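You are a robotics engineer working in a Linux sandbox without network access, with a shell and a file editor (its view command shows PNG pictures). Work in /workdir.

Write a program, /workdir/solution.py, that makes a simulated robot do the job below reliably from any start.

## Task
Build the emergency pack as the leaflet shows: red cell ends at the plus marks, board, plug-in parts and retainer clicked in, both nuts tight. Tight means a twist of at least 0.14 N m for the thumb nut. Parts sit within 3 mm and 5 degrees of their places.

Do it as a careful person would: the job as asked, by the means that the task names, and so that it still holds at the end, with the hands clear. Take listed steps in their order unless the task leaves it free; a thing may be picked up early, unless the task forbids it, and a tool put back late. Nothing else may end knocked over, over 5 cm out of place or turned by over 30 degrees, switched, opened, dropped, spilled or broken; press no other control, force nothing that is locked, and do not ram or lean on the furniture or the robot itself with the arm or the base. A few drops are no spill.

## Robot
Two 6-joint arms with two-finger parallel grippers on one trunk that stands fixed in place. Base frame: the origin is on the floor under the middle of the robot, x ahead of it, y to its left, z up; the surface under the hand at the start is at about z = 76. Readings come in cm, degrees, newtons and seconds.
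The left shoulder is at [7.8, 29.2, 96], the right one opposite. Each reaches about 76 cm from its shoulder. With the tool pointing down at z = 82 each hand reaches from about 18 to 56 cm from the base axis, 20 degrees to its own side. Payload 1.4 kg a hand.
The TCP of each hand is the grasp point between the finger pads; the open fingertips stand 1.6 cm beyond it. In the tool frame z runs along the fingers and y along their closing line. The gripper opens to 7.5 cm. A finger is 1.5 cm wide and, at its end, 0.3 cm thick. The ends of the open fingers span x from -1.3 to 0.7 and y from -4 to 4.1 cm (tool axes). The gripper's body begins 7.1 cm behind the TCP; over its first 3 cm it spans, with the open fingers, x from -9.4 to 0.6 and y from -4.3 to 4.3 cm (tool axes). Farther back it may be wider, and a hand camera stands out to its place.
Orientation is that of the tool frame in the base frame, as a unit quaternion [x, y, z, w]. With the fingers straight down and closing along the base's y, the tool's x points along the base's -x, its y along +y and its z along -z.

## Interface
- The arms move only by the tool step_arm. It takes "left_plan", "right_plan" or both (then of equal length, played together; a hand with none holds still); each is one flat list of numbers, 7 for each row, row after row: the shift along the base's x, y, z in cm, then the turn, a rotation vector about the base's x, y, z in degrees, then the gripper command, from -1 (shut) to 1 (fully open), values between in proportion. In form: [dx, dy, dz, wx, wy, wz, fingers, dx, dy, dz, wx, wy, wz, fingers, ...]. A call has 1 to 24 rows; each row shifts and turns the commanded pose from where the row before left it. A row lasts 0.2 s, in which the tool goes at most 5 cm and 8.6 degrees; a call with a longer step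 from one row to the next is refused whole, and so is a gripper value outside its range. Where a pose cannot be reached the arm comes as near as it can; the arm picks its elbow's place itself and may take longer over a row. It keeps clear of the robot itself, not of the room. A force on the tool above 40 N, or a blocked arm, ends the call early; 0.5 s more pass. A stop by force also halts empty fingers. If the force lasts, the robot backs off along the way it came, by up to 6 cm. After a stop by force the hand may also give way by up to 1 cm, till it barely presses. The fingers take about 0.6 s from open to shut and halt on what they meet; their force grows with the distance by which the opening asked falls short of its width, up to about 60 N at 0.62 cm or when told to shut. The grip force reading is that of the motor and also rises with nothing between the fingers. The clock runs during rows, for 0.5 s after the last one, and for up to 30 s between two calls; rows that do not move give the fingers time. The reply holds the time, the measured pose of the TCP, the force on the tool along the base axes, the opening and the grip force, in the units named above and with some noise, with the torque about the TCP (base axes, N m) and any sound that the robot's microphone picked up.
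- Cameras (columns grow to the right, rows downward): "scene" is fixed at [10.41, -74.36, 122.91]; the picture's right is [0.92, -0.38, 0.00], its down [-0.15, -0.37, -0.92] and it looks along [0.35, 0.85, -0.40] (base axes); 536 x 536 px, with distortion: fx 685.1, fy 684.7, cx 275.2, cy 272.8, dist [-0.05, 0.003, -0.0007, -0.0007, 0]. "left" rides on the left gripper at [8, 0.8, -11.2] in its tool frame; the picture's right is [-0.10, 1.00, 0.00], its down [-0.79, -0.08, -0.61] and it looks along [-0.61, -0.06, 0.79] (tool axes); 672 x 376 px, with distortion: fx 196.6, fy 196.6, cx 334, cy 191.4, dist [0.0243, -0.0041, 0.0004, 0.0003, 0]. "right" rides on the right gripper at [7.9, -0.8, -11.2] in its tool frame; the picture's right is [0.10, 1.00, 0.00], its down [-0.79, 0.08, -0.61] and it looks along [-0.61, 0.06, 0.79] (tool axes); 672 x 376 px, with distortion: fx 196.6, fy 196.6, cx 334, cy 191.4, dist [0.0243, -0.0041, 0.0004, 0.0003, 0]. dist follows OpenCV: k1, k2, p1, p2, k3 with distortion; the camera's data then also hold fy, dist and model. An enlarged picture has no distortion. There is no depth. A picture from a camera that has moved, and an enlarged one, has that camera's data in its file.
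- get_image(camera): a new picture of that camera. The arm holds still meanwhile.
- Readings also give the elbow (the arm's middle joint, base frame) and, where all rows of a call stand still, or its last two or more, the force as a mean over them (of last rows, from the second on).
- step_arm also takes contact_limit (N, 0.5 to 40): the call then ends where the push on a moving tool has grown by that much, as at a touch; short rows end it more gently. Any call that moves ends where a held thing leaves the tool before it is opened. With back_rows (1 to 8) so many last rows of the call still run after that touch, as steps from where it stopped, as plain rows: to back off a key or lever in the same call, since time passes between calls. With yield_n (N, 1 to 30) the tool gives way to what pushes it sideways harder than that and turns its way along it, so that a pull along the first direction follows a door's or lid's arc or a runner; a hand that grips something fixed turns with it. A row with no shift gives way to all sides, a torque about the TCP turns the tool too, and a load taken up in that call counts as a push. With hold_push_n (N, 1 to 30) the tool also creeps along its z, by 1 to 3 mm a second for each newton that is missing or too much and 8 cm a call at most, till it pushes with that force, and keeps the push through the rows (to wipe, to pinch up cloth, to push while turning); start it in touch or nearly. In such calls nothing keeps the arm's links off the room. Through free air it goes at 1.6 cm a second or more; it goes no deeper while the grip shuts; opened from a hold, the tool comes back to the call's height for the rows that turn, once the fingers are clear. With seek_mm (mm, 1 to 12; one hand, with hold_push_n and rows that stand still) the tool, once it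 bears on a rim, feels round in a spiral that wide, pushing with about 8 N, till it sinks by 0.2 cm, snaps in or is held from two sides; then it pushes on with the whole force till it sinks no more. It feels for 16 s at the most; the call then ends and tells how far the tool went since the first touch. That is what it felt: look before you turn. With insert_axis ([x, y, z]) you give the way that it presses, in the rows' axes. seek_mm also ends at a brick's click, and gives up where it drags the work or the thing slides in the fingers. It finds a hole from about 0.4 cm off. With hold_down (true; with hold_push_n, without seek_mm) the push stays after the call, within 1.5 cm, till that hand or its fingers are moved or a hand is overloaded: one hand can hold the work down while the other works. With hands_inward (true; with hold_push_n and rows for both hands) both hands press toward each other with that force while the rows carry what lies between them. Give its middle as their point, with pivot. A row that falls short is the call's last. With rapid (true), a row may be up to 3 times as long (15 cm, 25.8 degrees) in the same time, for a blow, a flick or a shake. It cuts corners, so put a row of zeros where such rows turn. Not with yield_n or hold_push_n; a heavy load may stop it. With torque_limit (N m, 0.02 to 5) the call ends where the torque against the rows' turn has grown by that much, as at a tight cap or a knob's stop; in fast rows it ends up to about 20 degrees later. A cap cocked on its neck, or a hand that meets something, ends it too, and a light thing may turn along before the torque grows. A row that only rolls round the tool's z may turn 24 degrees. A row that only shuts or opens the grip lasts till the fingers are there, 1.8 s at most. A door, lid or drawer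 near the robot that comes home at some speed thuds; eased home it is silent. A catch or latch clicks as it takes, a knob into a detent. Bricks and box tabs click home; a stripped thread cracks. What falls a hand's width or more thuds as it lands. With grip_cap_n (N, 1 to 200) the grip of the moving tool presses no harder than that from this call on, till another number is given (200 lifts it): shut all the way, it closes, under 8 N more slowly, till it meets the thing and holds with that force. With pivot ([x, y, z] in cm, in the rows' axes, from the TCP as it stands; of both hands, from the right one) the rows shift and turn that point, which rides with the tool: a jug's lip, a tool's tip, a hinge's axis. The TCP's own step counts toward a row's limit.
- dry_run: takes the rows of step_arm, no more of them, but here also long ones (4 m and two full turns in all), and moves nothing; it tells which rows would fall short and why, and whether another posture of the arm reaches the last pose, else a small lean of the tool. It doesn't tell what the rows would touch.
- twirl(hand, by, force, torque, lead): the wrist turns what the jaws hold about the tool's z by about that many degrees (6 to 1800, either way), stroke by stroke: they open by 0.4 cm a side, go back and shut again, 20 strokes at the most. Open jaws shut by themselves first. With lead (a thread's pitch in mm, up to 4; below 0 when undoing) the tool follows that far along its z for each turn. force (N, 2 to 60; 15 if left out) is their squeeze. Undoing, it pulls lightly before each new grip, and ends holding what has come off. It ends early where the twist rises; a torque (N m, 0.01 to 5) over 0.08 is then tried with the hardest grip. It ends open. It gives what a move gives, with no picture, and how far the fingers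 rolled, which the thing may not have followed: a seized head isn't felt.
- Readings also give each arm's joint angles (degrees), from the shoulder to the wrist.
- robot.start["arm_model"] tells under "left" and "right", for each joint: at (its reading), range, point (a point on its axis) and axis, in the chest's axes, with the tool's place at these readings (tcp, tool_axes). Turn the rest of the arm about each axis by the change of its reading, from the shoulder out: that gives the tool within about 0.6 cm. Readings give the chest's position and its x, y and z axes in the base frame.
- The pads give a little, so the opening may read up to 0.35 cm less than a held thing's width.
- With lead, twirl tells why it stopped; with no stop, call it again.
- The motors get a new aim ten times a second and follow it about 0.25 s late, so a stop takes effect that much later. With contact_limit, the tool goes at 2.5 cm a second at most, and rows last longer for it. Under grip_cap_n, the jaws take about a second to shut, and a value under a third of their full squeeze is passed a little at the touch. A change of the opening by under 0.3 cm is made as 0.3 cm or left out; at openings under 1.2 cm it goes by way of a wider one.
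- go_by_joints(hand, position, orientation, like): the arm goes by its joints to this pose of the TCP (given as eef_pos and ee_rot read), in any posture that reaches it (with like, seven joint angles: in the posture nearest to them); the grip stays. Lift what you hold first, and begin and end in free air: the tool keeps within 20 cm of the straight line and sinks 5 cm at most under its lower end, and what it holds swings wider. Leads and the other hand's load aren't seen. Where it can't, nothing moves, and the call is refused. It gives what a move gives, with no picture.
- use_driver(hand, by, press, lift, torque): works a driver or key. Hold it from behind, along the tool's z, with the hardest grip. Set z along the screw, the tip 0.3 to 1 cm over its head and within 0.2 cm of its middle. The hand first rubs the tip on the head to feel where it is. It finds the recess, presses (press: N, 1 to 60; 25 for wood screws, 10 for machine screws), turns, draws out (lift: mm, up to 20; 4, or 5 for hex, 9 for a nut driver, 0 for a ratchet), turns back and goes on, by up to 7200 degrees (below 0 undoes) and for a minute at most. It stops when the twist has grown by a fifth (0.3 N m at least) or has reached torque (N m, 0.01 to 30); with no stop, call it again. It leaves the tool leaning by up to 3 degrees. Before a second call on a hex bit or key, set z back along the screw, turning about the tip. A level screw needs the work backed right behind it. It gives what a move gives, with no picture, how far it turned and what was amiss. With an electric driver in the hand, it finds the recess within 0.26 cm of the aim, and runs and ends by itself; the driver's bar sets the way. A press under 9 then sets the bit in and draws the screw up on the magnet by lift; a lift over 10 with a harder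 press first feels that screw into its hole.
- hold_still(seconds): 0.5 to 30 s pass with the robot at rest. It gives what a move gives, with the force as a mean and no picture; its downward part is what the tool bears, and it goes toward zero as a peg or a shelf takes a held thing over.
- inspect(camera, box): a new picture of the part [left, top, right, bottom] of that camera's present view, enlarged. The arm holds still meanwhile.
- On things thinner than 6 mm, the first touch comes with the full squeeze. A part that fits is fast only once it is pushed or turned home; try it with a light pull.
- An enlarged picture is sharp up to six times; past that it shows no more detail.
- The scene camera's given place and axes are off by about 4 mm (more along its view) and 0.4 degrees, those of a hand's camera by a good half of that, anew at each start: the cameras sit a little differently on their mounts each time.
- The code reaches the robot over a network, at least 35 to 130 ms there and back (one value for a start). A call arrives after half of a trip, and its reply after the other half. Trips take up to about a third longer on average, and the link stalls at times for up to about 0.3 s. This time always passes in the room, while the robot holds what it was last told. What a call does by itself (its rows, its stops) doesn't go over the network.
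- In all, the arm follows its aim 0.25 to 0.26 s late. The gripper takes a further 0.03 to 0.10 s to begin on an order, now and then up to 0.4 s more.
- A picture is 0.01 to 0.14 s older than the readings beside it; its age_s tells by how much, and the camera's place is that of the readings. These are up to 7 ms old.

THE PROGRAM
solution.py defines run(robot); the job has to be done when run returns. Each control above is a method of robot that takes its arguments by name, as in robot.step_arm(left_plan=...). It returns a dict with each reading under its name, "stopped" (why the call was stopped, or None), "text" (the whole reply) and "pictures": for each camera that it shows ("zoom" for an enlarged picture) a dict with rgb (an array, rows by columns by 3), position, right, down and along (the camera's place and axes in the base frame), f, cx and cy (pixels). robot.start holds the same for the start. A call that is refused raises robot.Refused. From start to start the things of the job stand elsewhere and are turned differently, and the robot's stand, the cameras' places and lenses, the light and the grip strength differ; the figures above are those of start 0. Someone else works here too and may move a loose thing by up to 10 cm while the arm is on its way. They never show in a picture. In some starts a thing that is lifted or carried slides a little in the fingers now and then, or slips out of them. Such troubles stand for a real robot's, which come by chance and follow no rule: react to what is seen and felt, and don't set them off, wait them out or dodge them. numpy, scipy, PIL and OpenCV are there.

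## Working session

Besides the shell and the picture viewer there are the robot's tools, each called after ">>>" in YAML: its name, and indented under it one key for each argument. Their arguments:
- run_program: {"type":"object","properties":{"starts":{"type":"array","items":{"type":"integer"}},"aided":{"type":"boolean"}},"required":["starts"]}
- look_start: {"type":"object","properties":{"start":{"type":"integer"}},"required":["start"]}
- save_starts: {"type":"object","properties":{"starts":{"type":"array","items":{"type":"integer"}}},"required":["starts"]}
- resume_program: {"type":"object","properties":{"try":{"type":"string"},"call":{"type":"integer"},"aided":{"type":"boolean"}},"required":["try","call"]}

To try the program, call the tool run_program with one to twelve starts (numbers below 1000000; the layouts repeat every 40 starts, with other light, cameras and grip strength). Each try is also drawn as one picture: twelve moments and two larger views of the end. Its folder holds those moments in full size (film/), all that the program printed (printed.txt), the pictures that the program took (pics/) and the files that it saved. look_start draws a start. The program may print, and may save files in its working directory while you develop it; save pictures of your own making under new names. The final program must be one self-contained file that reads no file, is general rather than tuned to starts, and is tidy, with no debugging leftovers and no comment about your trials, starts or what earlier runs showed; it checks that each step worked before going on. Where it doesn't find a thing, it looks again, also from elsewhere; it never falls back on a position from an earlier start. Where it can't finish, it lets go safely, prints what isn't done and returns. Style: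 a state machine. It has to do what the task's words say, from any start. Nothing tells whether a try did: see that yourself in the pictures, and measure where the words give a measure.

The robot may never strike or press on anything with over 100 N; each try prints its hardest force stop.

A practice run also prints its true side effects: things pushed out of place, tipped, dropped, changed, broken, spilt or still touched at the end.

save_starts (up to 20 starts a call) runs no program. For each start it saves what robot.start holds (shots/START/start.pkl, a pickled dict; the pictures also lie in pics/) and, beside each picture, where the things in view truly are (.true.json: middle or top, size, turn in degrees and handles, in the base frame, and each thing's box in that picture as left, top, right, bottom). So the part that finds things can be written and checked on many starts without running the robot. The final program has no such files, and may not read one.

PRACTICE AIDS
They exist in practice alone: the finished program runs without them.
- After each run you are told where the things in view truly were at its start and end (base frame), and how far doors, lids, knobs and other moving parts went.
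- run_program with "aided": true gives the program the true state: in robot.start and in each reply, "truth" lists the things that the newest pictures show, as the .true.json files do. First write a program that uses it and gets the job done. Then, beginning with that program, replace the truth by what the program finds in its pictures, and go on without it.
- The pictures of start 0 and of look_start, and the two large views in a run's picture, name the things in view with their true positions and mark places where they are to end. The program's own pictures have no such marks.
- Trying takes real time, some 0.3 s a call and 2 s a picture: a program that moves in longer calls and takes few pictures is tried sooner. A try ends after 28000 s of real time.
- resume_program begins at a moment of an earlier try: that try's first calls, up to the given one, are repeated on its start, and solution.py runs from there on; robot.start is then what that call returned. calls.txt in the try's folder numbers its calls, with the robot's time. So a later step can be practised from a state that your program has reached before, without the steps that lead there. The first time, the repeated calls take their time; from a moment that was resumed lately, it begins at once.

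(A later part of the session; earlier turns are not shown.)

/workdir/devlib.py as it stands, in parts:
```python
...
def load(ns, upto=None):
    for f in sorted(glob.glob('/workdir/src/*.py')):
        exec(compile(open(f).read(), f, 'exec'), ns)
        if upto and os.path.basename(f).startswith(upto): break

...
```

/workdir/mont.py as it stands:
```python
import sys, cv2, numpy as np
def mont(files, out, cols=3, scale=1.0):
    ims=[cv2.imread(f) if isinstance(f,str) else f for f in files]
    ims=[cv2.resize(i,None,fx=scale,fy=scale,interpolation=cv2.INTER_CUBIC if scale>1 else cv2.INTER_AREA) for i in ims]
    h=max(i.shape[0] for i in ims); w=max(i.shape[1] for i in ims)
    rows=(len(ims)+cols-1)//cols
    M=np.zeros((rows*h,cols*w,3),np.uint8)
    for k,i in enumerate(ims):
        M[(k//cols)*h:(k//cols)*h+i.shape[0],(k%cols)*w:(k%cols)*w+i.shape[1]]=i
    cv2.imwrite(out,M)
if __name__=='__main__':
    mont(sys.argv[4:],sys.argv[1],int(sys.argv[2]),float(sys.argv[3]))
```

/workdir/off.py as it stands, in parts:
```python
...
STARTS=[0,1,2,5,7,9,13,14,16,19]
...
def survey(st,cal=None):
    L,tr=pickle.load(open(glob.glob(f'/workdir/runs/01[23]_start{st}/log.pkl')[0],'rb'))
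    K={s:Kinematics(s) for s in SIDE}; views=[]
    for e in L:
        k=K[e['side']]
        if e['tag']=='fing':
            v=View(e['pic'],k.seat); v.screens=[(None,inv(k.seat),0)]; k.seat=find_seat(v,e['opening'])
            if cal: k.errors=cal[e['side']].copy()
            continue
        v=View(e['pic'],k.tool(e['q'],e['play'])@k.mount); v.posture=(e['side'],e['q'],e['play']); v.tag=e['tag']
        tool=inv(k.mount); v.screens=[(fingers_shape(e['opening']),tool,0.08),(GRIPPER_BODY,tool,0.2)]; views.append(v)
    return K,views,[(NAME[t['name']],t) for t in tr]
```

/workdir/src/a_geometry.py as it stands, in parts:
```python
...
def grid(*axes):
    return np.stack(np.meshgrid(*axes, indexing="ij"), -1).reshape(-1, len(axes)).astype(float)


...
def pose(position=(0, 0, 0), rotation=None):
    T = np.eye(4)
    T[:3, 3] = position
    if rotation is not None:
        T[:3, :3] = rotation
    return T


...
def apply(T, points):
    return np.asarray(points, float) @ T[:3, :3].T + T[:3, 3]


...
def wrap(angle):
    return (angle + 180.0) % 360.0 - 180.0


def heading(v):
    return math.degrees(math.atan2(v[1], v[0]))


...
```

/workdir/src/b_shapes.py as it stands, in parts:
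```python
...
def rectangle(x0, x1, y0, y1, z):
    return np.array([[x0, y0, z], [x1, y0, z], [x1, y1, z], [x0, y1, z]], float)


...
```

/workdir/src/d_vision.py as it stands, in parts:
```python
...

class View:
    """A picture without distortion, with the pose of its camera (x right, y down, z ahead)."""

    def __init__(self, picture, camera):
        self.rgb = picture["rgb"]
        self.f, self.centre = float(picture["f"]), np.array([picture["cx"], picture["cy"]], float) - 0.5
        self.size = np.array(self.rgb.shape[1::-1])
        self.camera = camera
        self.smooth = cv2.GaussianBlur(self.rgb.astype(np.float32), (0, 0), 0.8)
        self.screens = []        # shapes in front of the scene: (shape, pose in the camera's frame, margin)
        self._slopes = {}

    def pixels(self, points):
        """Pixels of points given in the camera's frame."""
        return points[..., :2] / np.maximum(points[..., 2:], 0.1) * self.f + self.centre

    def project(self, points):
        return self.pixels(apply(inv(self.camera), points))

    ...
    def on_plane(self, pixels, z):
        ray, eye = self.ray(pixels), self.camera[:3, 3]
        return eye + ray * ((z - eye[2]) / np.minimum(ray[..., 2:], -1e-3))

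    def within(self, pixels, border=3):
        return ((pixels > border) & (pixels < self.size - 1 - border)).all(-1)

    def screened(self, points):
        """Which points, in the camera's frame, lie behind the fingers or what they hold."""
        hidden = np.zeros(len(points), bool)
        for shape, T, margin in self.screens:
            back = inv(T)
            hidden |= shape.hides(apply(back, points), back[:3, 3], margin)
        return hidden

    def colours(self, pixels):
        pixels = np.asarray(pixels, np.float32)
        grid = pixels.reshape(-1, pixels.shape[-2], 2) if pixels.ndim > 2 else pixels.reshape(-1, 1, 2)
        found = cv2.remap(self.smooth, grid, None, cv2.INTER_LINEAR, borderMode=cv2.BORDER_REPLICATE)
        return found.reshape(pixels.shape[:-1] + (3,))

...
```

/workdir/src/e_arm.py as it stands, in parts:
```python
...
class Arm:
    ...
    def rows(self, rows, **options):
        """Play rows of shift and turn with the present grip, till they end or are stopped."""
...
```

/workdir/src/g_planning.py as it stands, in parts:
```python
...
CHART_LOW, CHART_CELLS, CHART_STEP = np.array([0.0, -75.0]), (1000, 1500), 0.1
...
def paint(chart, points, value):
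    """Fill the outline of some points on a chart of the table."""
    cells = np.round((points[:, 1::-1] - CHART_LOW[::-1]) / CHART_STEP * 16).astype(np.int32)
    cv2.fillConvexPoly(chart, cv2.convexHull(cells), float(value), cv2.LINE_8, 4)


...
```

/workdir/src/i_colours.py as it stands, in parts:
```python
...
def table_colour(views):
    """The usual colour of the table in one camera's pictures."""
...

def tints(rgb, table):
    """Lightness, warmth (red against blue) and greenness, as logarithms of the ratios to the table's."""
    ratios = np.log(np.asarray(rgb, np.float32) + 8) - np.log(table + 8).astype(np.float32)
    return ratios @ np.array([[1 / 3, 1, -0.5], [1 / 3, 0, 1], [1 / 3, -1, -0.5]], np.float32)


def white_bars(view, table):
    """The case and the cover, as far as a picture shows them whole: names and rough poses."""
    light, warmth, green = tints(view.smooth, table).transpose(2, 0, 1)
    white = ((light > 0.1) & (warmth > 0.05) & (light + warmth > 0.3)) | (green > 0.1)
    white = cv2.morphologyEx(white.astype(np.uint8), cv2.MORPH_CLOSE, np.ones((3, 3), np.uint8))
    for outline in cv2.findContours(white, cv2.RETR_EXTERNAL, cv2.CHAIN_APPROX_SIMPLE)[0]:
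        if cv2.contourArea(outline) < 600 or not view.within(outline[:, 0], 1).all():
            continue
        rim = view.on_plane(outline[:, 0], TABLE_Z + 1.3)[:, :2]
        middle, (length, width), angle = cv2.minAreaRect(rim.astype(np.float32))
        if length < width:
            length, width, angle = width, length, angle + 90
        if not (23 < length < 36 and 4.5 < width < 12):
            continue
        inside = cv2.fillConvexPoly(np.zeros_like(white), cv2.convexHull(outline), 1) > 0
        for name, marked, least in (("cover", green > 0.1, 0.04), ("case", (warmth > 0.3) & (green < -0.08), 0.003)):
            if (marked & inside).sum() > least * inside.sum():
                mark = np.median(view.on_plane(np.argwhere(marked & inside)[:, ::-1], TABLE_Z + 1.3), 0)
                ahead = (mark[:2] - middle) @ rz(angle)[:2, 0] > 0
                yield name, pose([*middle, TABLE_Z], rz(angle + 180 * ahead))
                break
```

View /workdir/tmp/m.png

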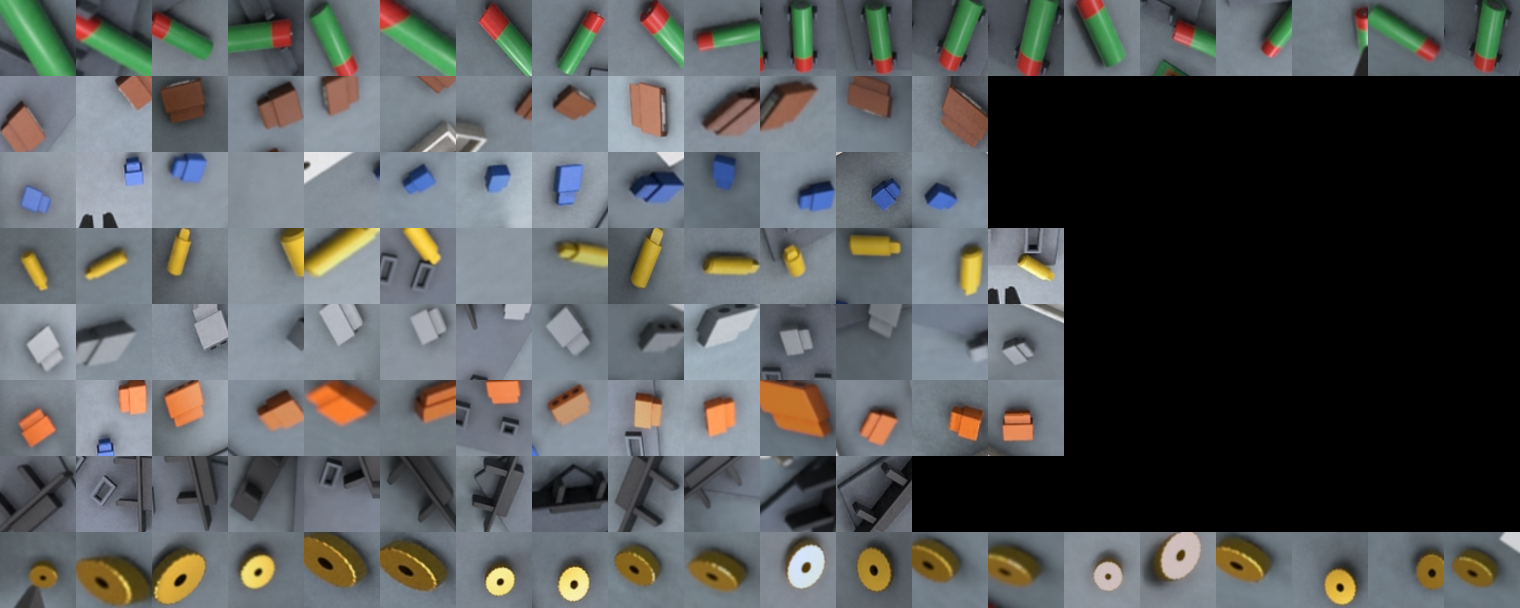

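```bash
cd /workdir && cat > tmp/s7.py <<'E'
from off import *
cal=pickle.load(open('tmp/cal12.pkl','rb')); rows={}
for st in STARTS:
    K,V,tr=survey(st,cal[st])
    for s in SIDE:
        Vs=[v for v in V if v.posture[0]==s]; tc=table_colour(Vs)
        for n,t in tr:
            if n in ('case','cover','leaflet'): continue
            for v in Vs:
                seen=apply(inv(v.camera),[t['centre']]); px=v.pixels(seen); sc=v.f/np.linalg.norm(seen)
                if not(seen[0,2]>1 and v.within(px,20)[0] and not v.screened(seen)[0] and sc>7): continue
                r=int(sc*2.2); T=tints(cv2.getRectSubPix(v.smooth,(2*r,2*r),tuple(map(float,px[0]))),tc).reshape(-1,3); sat=np.hypot(T[:,1],T[:,2]*1.15)
                keys={'cell':[('green',T[:,2]),('red',-T[:,2])],'lamp':[('lamp',T[:,0])],'retainer':[(n,-T[:,0])],'block':[(n,-abs(T[:,0]-np.median(T[:,0])))],'rest':[(n,-abs(T[:,0]-np.median(T[:,0])))],'board':[(n,T[:,2])]}.get(n,[(n,sat)])
                for k,key in keys:
                    if k in('red',) and key.max()<.2: continue
                    m=np.median(T[np.argsort(-key)[:int(len(T)*(.2 if k=='retainer' else .07))]],0); rows.setdefault(k,[]).append([*m,np.degrees(np.arctan2(m[2]*1.15,m[1])),np.hypot(m[1],m[2]*1.15)])
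for k,r in rows.items():
    r=np.array(r); print(k,len(r),*[f'{n}{np.percentile(r[:,i],[8,50,92])}' for i,n in enumerate(('L','w','g','hue','sat'))])
E
./py tmp/s7.py 2>/dev/null
```

```text
green 101 L[-0.66 -0.47 -0.16] w[-0.12 -0.06 -0.02] g[0.48 0.66 0.68] hue[92.14 94.83 99.4 ] sat[0.55 0.76 0.79]
red 80 L[-0.75 -0.53 -0.17] w[0.01 1.22 1.39] g[-0.56 -0.49 -0.02] hue[-74.74 -24.66 -18.44] sat[0.03 1.34 1.53]
board 30 L[-1.28 -0.97 -0.55] w[-0.34 -0.1   1.39] g[0.36 0.56 0.75] hue[ 24.4  100.45 112.84] sat[0.42 0.76 1.51]
fuse 26 L[-0.76 -0.29 -0.07] w[0.18 0.74 0.95] g[-0.12 -0.1  -0.  ] hue[-11.34  -9.42  -0.9 ] sat[0.18 0.75 0.95]
selector 32 L[-0.8  -0.16  0.17] w[-0.96 -0.86  0.  ] g[-0.11 -0.07 -0.01] hue[-176.53 -173.53  -46.21] sat[0.03 0.86 0.97]
button 30 L[-0.4  -0.16  0.07] w[1.24 1.43 1.58] g[0.39 0.46 0.53] hue[19.37 20.59 21.35] sat[1.32 1.53 1.7 ]
lamp 32 L[0.11 0.27 0.39] w[-0.    0.06  0.07] g[-0.03 -0.02 -0.01] hue[-102.61  -23.44  -17.96] sat[0.04 0.06 0.08]
mains 32 L[-0.92 -0.37  0.04] w[0.47 1.26 1.61] g[-0.06 -0.03  0.1 ] hue[-67.48  -1.91   4.04] sat[0.52 1.26 1.63]
retainer 33 L[-1.7  -1.09 -0.58] w[0.01 0.03 0.09] g[-0.04 -0.03 -0.01] hue[-74.45 -37.61 -15.3 ] sat[0.02 0.06 0.1 ]
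nut 62 L[-0.77 -0.44  0.  ] w[0.57 1.29 1.49] g[0.09 0.34 0.39] hue[13.   16.76 18.31] sat[0.58 1.35 1.56]
rest 33 L[-0.5  -0.26 -0.08] w[-0.05 -0.02  0.  ] g[-0.03 -0.02  0.27] hue[-145.17 -124.53    3.32] sat[0.03 0.04 0.36]
block 35 L[-0.18 -0.03  0.1 ] w[-0.05 -0.02  0.  ] g[-0.03 -0.03 -0.02] hue[-147.55 -125.33  -88.84] sat[0.03 0.04 0.06]
```

```bash
cd /workdir && python3 - <<'E'
p='/workdir/src/d_vision.py'; s=open(p).read()
s=s.replace('''        self._slopes = {}

    def pixels''','''        self.posture = None      # the arm's side, joint readings and play
        self.table = None        # the table's colour as this camera shows it
        self._slopes, self._tints = {}, None

    def pixels''')
s=s.replace('''    def colours(self, pixels):''','''    def clear(self):
        """A mask of the pixels that the screens leave free."""
        mask = np.ones(self.rgb.shape[:2], np.uint8)
        for shape, T, _ in self.screens:
            for corners, _ in shape.solids:
                fill(mask, self.pixels(apply(T, corners)), 0)
        return cv2.erode(mask, np.ones((5, 5), np.uint8))

    def scale(self, point):
        """Pixels to the centimetre at a point."""
        return self.f / max(apply(inv(self.camera), point)[2], 1.0)

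    def tints(self):
        """Lightness, warmth (red against blue) and greenness, as logarithms of the ratios to the table's."""
        if self._tints is None:
            red, green, blue = np.log((self.smooth + 8) / np.float32(self.table + 8)).transpose(2, 0, 1)
            self._tints = (red + green + blue) / 3, red - blue, green - (red + blue) / 2
        return self._tints

    def colours(self, pixels):''')
s=s.replace('''class View:''','''def fill(image, pixels, value):
    """Fill the outline of some pixels."""
    corners = np.round(np.clip(pixels, -30000, 30000) * 16).astype(np.int32)
    cv2.fillConvexPoly(image, cv2.convexHull(corners), float(value), cv2.LINE_8, 4)


class View:''')
open(p,'w').write(s)
p='/workdir/src/g_planning.py'; s=open(p).read()
s=s.replace('''    cells = np.round((points[:, 1::-1] - CHART_LOW[::-1]) / CHART_STEP * 16).astype(np.int32)
    cv2.fillConvexPoly(chart, cv2.convexHull(cells), float(value), cv2.LINE_8, 4)
''','''    fill(chart, (points[:, 1::-1] - CHART_LOW[::-1]) / CHART_STEP, value)
''')
open(p,'w').write(s)
p='/workdir/src/i_colours.py'; s=open(p).read()
s=s[:s.index('def tints(')]+s[s.index('def white_bars'):]
s=s.replace('def white_bars(view, table):','def white_bars(view):').replace('tints(view.smooth, table).transpose(2, 0, 1)','view.tints()')
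s=s.replace('''def white_bars''','''def ramp(values, low, high):
    return np.clip((values - low) / (high - low), 0, 1)


# Hue, its tolerance, and the least saturation.
HUES = {"green": (95, 22, 0.3), "red": (-25, 7, 0.6), "brown": (-10, 4.5, 0.4), "orange": (1, 6, 0.6),
        "gold": (18, 7, 0.5), "blue": (186, 20, 0.4)}


def likeness(view, colour, scale):
    """How well each pixel fits a colour, from 0 to 1; `scale` is in pixels to the centimetre."""
    light, warmth, green = view.tints()
    saturation = np.hypot(warmth, 1.15 * green)
    if colour in HUES:
        hue, tolerance, least = HUES[colour]
        off = np.abs(wrap(np.degrees(np.arctan2(1.15 * green, warmth)) - hue))
        return ramp(saturation, 0.4 * least, least) * ramp(off, 1.7 * tolerance, tolerance)
    if colour == "white":
        return ramp(light + 2 * warmth, 0.2, 0.45) * ramp(saturation, 0.5, 0.35) * ramp(warmth, 0.02, 0.08)
    tone = light + 2 * warmth if colour == "grey" else light
    small = cv2.resize(tone, None, fx=2 / scale, fy=2 / scale, interpolation=cv2.INTER_AREA)
    around = cv2.medianBlur(np.clip(128 + 100 * small, 0, 255).astype(np.uint8), 13 if colour == "grey" else 25)
    tone = tone - (cv2.resize(around, tone.shape[::-1]).astype(np.float32) - 128) / 100
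    return (ramp(tone, 0.08, 0.25) if colour == "grey" else ramp(tone, -0.25, -0.55)) * ramp(saturation, 0.35, 0.2)


def top_view(views, z):
    """The plane at height z as if seen from far above: each spot has the median of its colours in the views."""
    picture = {"rgb": np.zeros((340, 540, 3), np.uint8), "f": 8000.0, "cx": 270.0, "cy": 170.0}
    camera = pose([52, 0, z + 2000], np.column_stack([-Y, -X, -Z]))
    points = View(picture, camera).on_plane(grid(range(340), range(540))[:, ::-1], z).astype(np.float32)
    layers = np.full((len(views), 340, 540, 3), 255, np.uint8)
    counts = np.zeros((340, 540), int)
    grey = np.full(3, 110.0)
    for layer, view in zip(layers, views):
        seen = apply(inv(view.camera).astype(np.float32), points).reshape(340, 540, 3)
        pixels = view.pixels(seen).astype(np.float32)
        shown = (cv2.remap(view.clear(), pixels, None, cv2.INTER_NEAREST) > 0) & (seen[..., 2] > 1)
        shown &= view.camera[2, 3] - z > 0.4 * np.linalg.norm(seen, axis=2)
        colours = (cv2.remap(view.rgb, pixels, None, cv2.INTER_LINEAR)[shown] + 8.0) * (grey + 8) / (view.table + 8) - 8
        layer[shown] = np.clip(colours, 0, 254)
        counts += shown
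    layers.sort(axis=0, kind="stable")
    middle = sum(np.take_along_axis(layers, k[None, :, :, None], 0)[0] / 2
                 for k in (np.maximum(counts - 1, 0) // 2, np.minimum(counts // 2, len(views) - 1)))
    picture["rgb"] = np.where(counts[..., None] > 0, middle, grey).astype(np.uint8)
    top = View(picture, camera)
    top.table = grey
    return top


def best_match(top, values, boxes, headings):
    """Score and pose at which weighted boxes (x0, x1, y0, y1, weight) gather the most of a top view's values."""
    values = cv2.resize(np.float32(values), None, fx=0.5, fy=0.5, interpolation=cv2.INTER_AREA)
    half = math.ceil(2 * max(np.hypot(max(np.abs(box[:2])), max(np.abs(box[2:4]))) for box in boxes))
    best = (-math.inf, None)
    for angle in headings:
        kernel = np.zeros((2 * half + 1,) * 2, np.float32)
        for *sides, weight in boxes:
            mask = np.zeros_like(kernel)
            fill(mask, half - 2 * (rectangle(*sides, 0) @ rz(angle).T)[:, 1::-1], 1)
            kernel += weight * mask / mask.sum()
        _, score, _, pixel = cv2.minMaxLoc(cv2.filter2D(values, -1, kernel, borderType=cv2.BORDER_CONSTANT))
        if score > best[0]:
            best = (score, pose([*top.on_plane(2 * np.array(pixel) + 0.5, TABLE_Z)[:2], TABLE_Z], rz(angle)))
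    return best


def find_leaflet(top):
    """The middle of the leaflet's foot, with x pointing away from the reader; None if it doesn't show."""
    boxes = [(0, 2.5, -21, 21, 0.5), (0, 9, -20, 20, 0.5), (-2.5, 0, -21, 21, -0.6),
             (0, 2, 21, 25, -0.2), (0, 2, -25, -21, -0.2)]
    score, T = best_match(top, likeness(top, "white", 4), boxes, np.arange(-60, 61, 1.5))
    return T if score > 0.45 else None


def white_bars''')
open(p,'w').write(s)
p='/workdir/off.py'; s=open(p).read()
s=s.replace("    return K,views","    for s in SIDE:\n        Vs=[v for v in views if v.posture[0]==s]; tc=table_colour(Vs)\n        for v in Vs: v.table=tc\n    return K,views")
open(p,'w').write(s)
E
cat > tmp/s8.py <<'E'
from off import *
cal=pickle.load(open('tmp/cal12.pkl','rb')); ims=[]
for st in STARTS:
    K,V,tr=survey(st,cal[st]); t=time.time(); top=top_view(V,76); t1=time.time(); L=find_leaflet(top); lt=dict(tr).get('leaflet')
    print(st,round(t1-t,1),round(time.time()-t1,1),L[:2,3],round(heading(L[:,0]),1),*([apply(inv(L),lt['centre']),lt['yaw']+90] if lt else []))
    if st in (0,7,14):
        im=top.rgb[:,:,::-1].copy(); cv2.polylines(im,[top.project(apply(L,rectangle(0,19.3,-21,21,0))).astype(np.int32)],True,(255,0,255)); ims.append(im)
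        for v in (V[3],V[21]):
            im=v.rgb[:,:,::-1].copy()
            for P in ([[0,-21,0],[0,21,0],[13.4,21,26.5],[13.4,-21,26.5]],[[19.3,-21,0],[19.3,21,0],[13.4,21,26.5],[13.4,-21,26.5]]):
                cv2.polylines(im,[v.project(apply(L,P)).astype(np.int32)],True,(255,0,255))
            ims.append(im)
mont(ims,'tmp/m.png',3,.8)
E
./py tmp/s8.py
```

```text
0 0.8 0.4 [60.25  6.25] 3.0 [ 8.77  0.19 13.3 ] 3.0
1 0.9 0.3 [53.25 10.75] 12.0 [ 9.99 -2.28 13.3 ] 11.0
2 0.9 0.3 [73.25 -7.25] 1.5 [ 9.83 -0.81 13.3 ] 0.0
5 0.8 0.4 [68.75 18.75] 1.5 [11.21 -1.54 13.3 ] 1.0
7 0.8 0.4 [68.75 13.75] -1.5 [11.75 -3.74 13.3 ] -6.0
9 1.0 0.4 [75.25  1.75] 4.5
13 0.9 0.3 [72.75 -4.75] -1.5
14 1.0 0.3 [67.75  5.75] 10.5
16 0.9 0.4 [53.75 -0.75] -6.0 [ 9.54 -2.27 13.3 ] -10.0
19 1.0 0.4 [73.75 -0.75] 19.5
```

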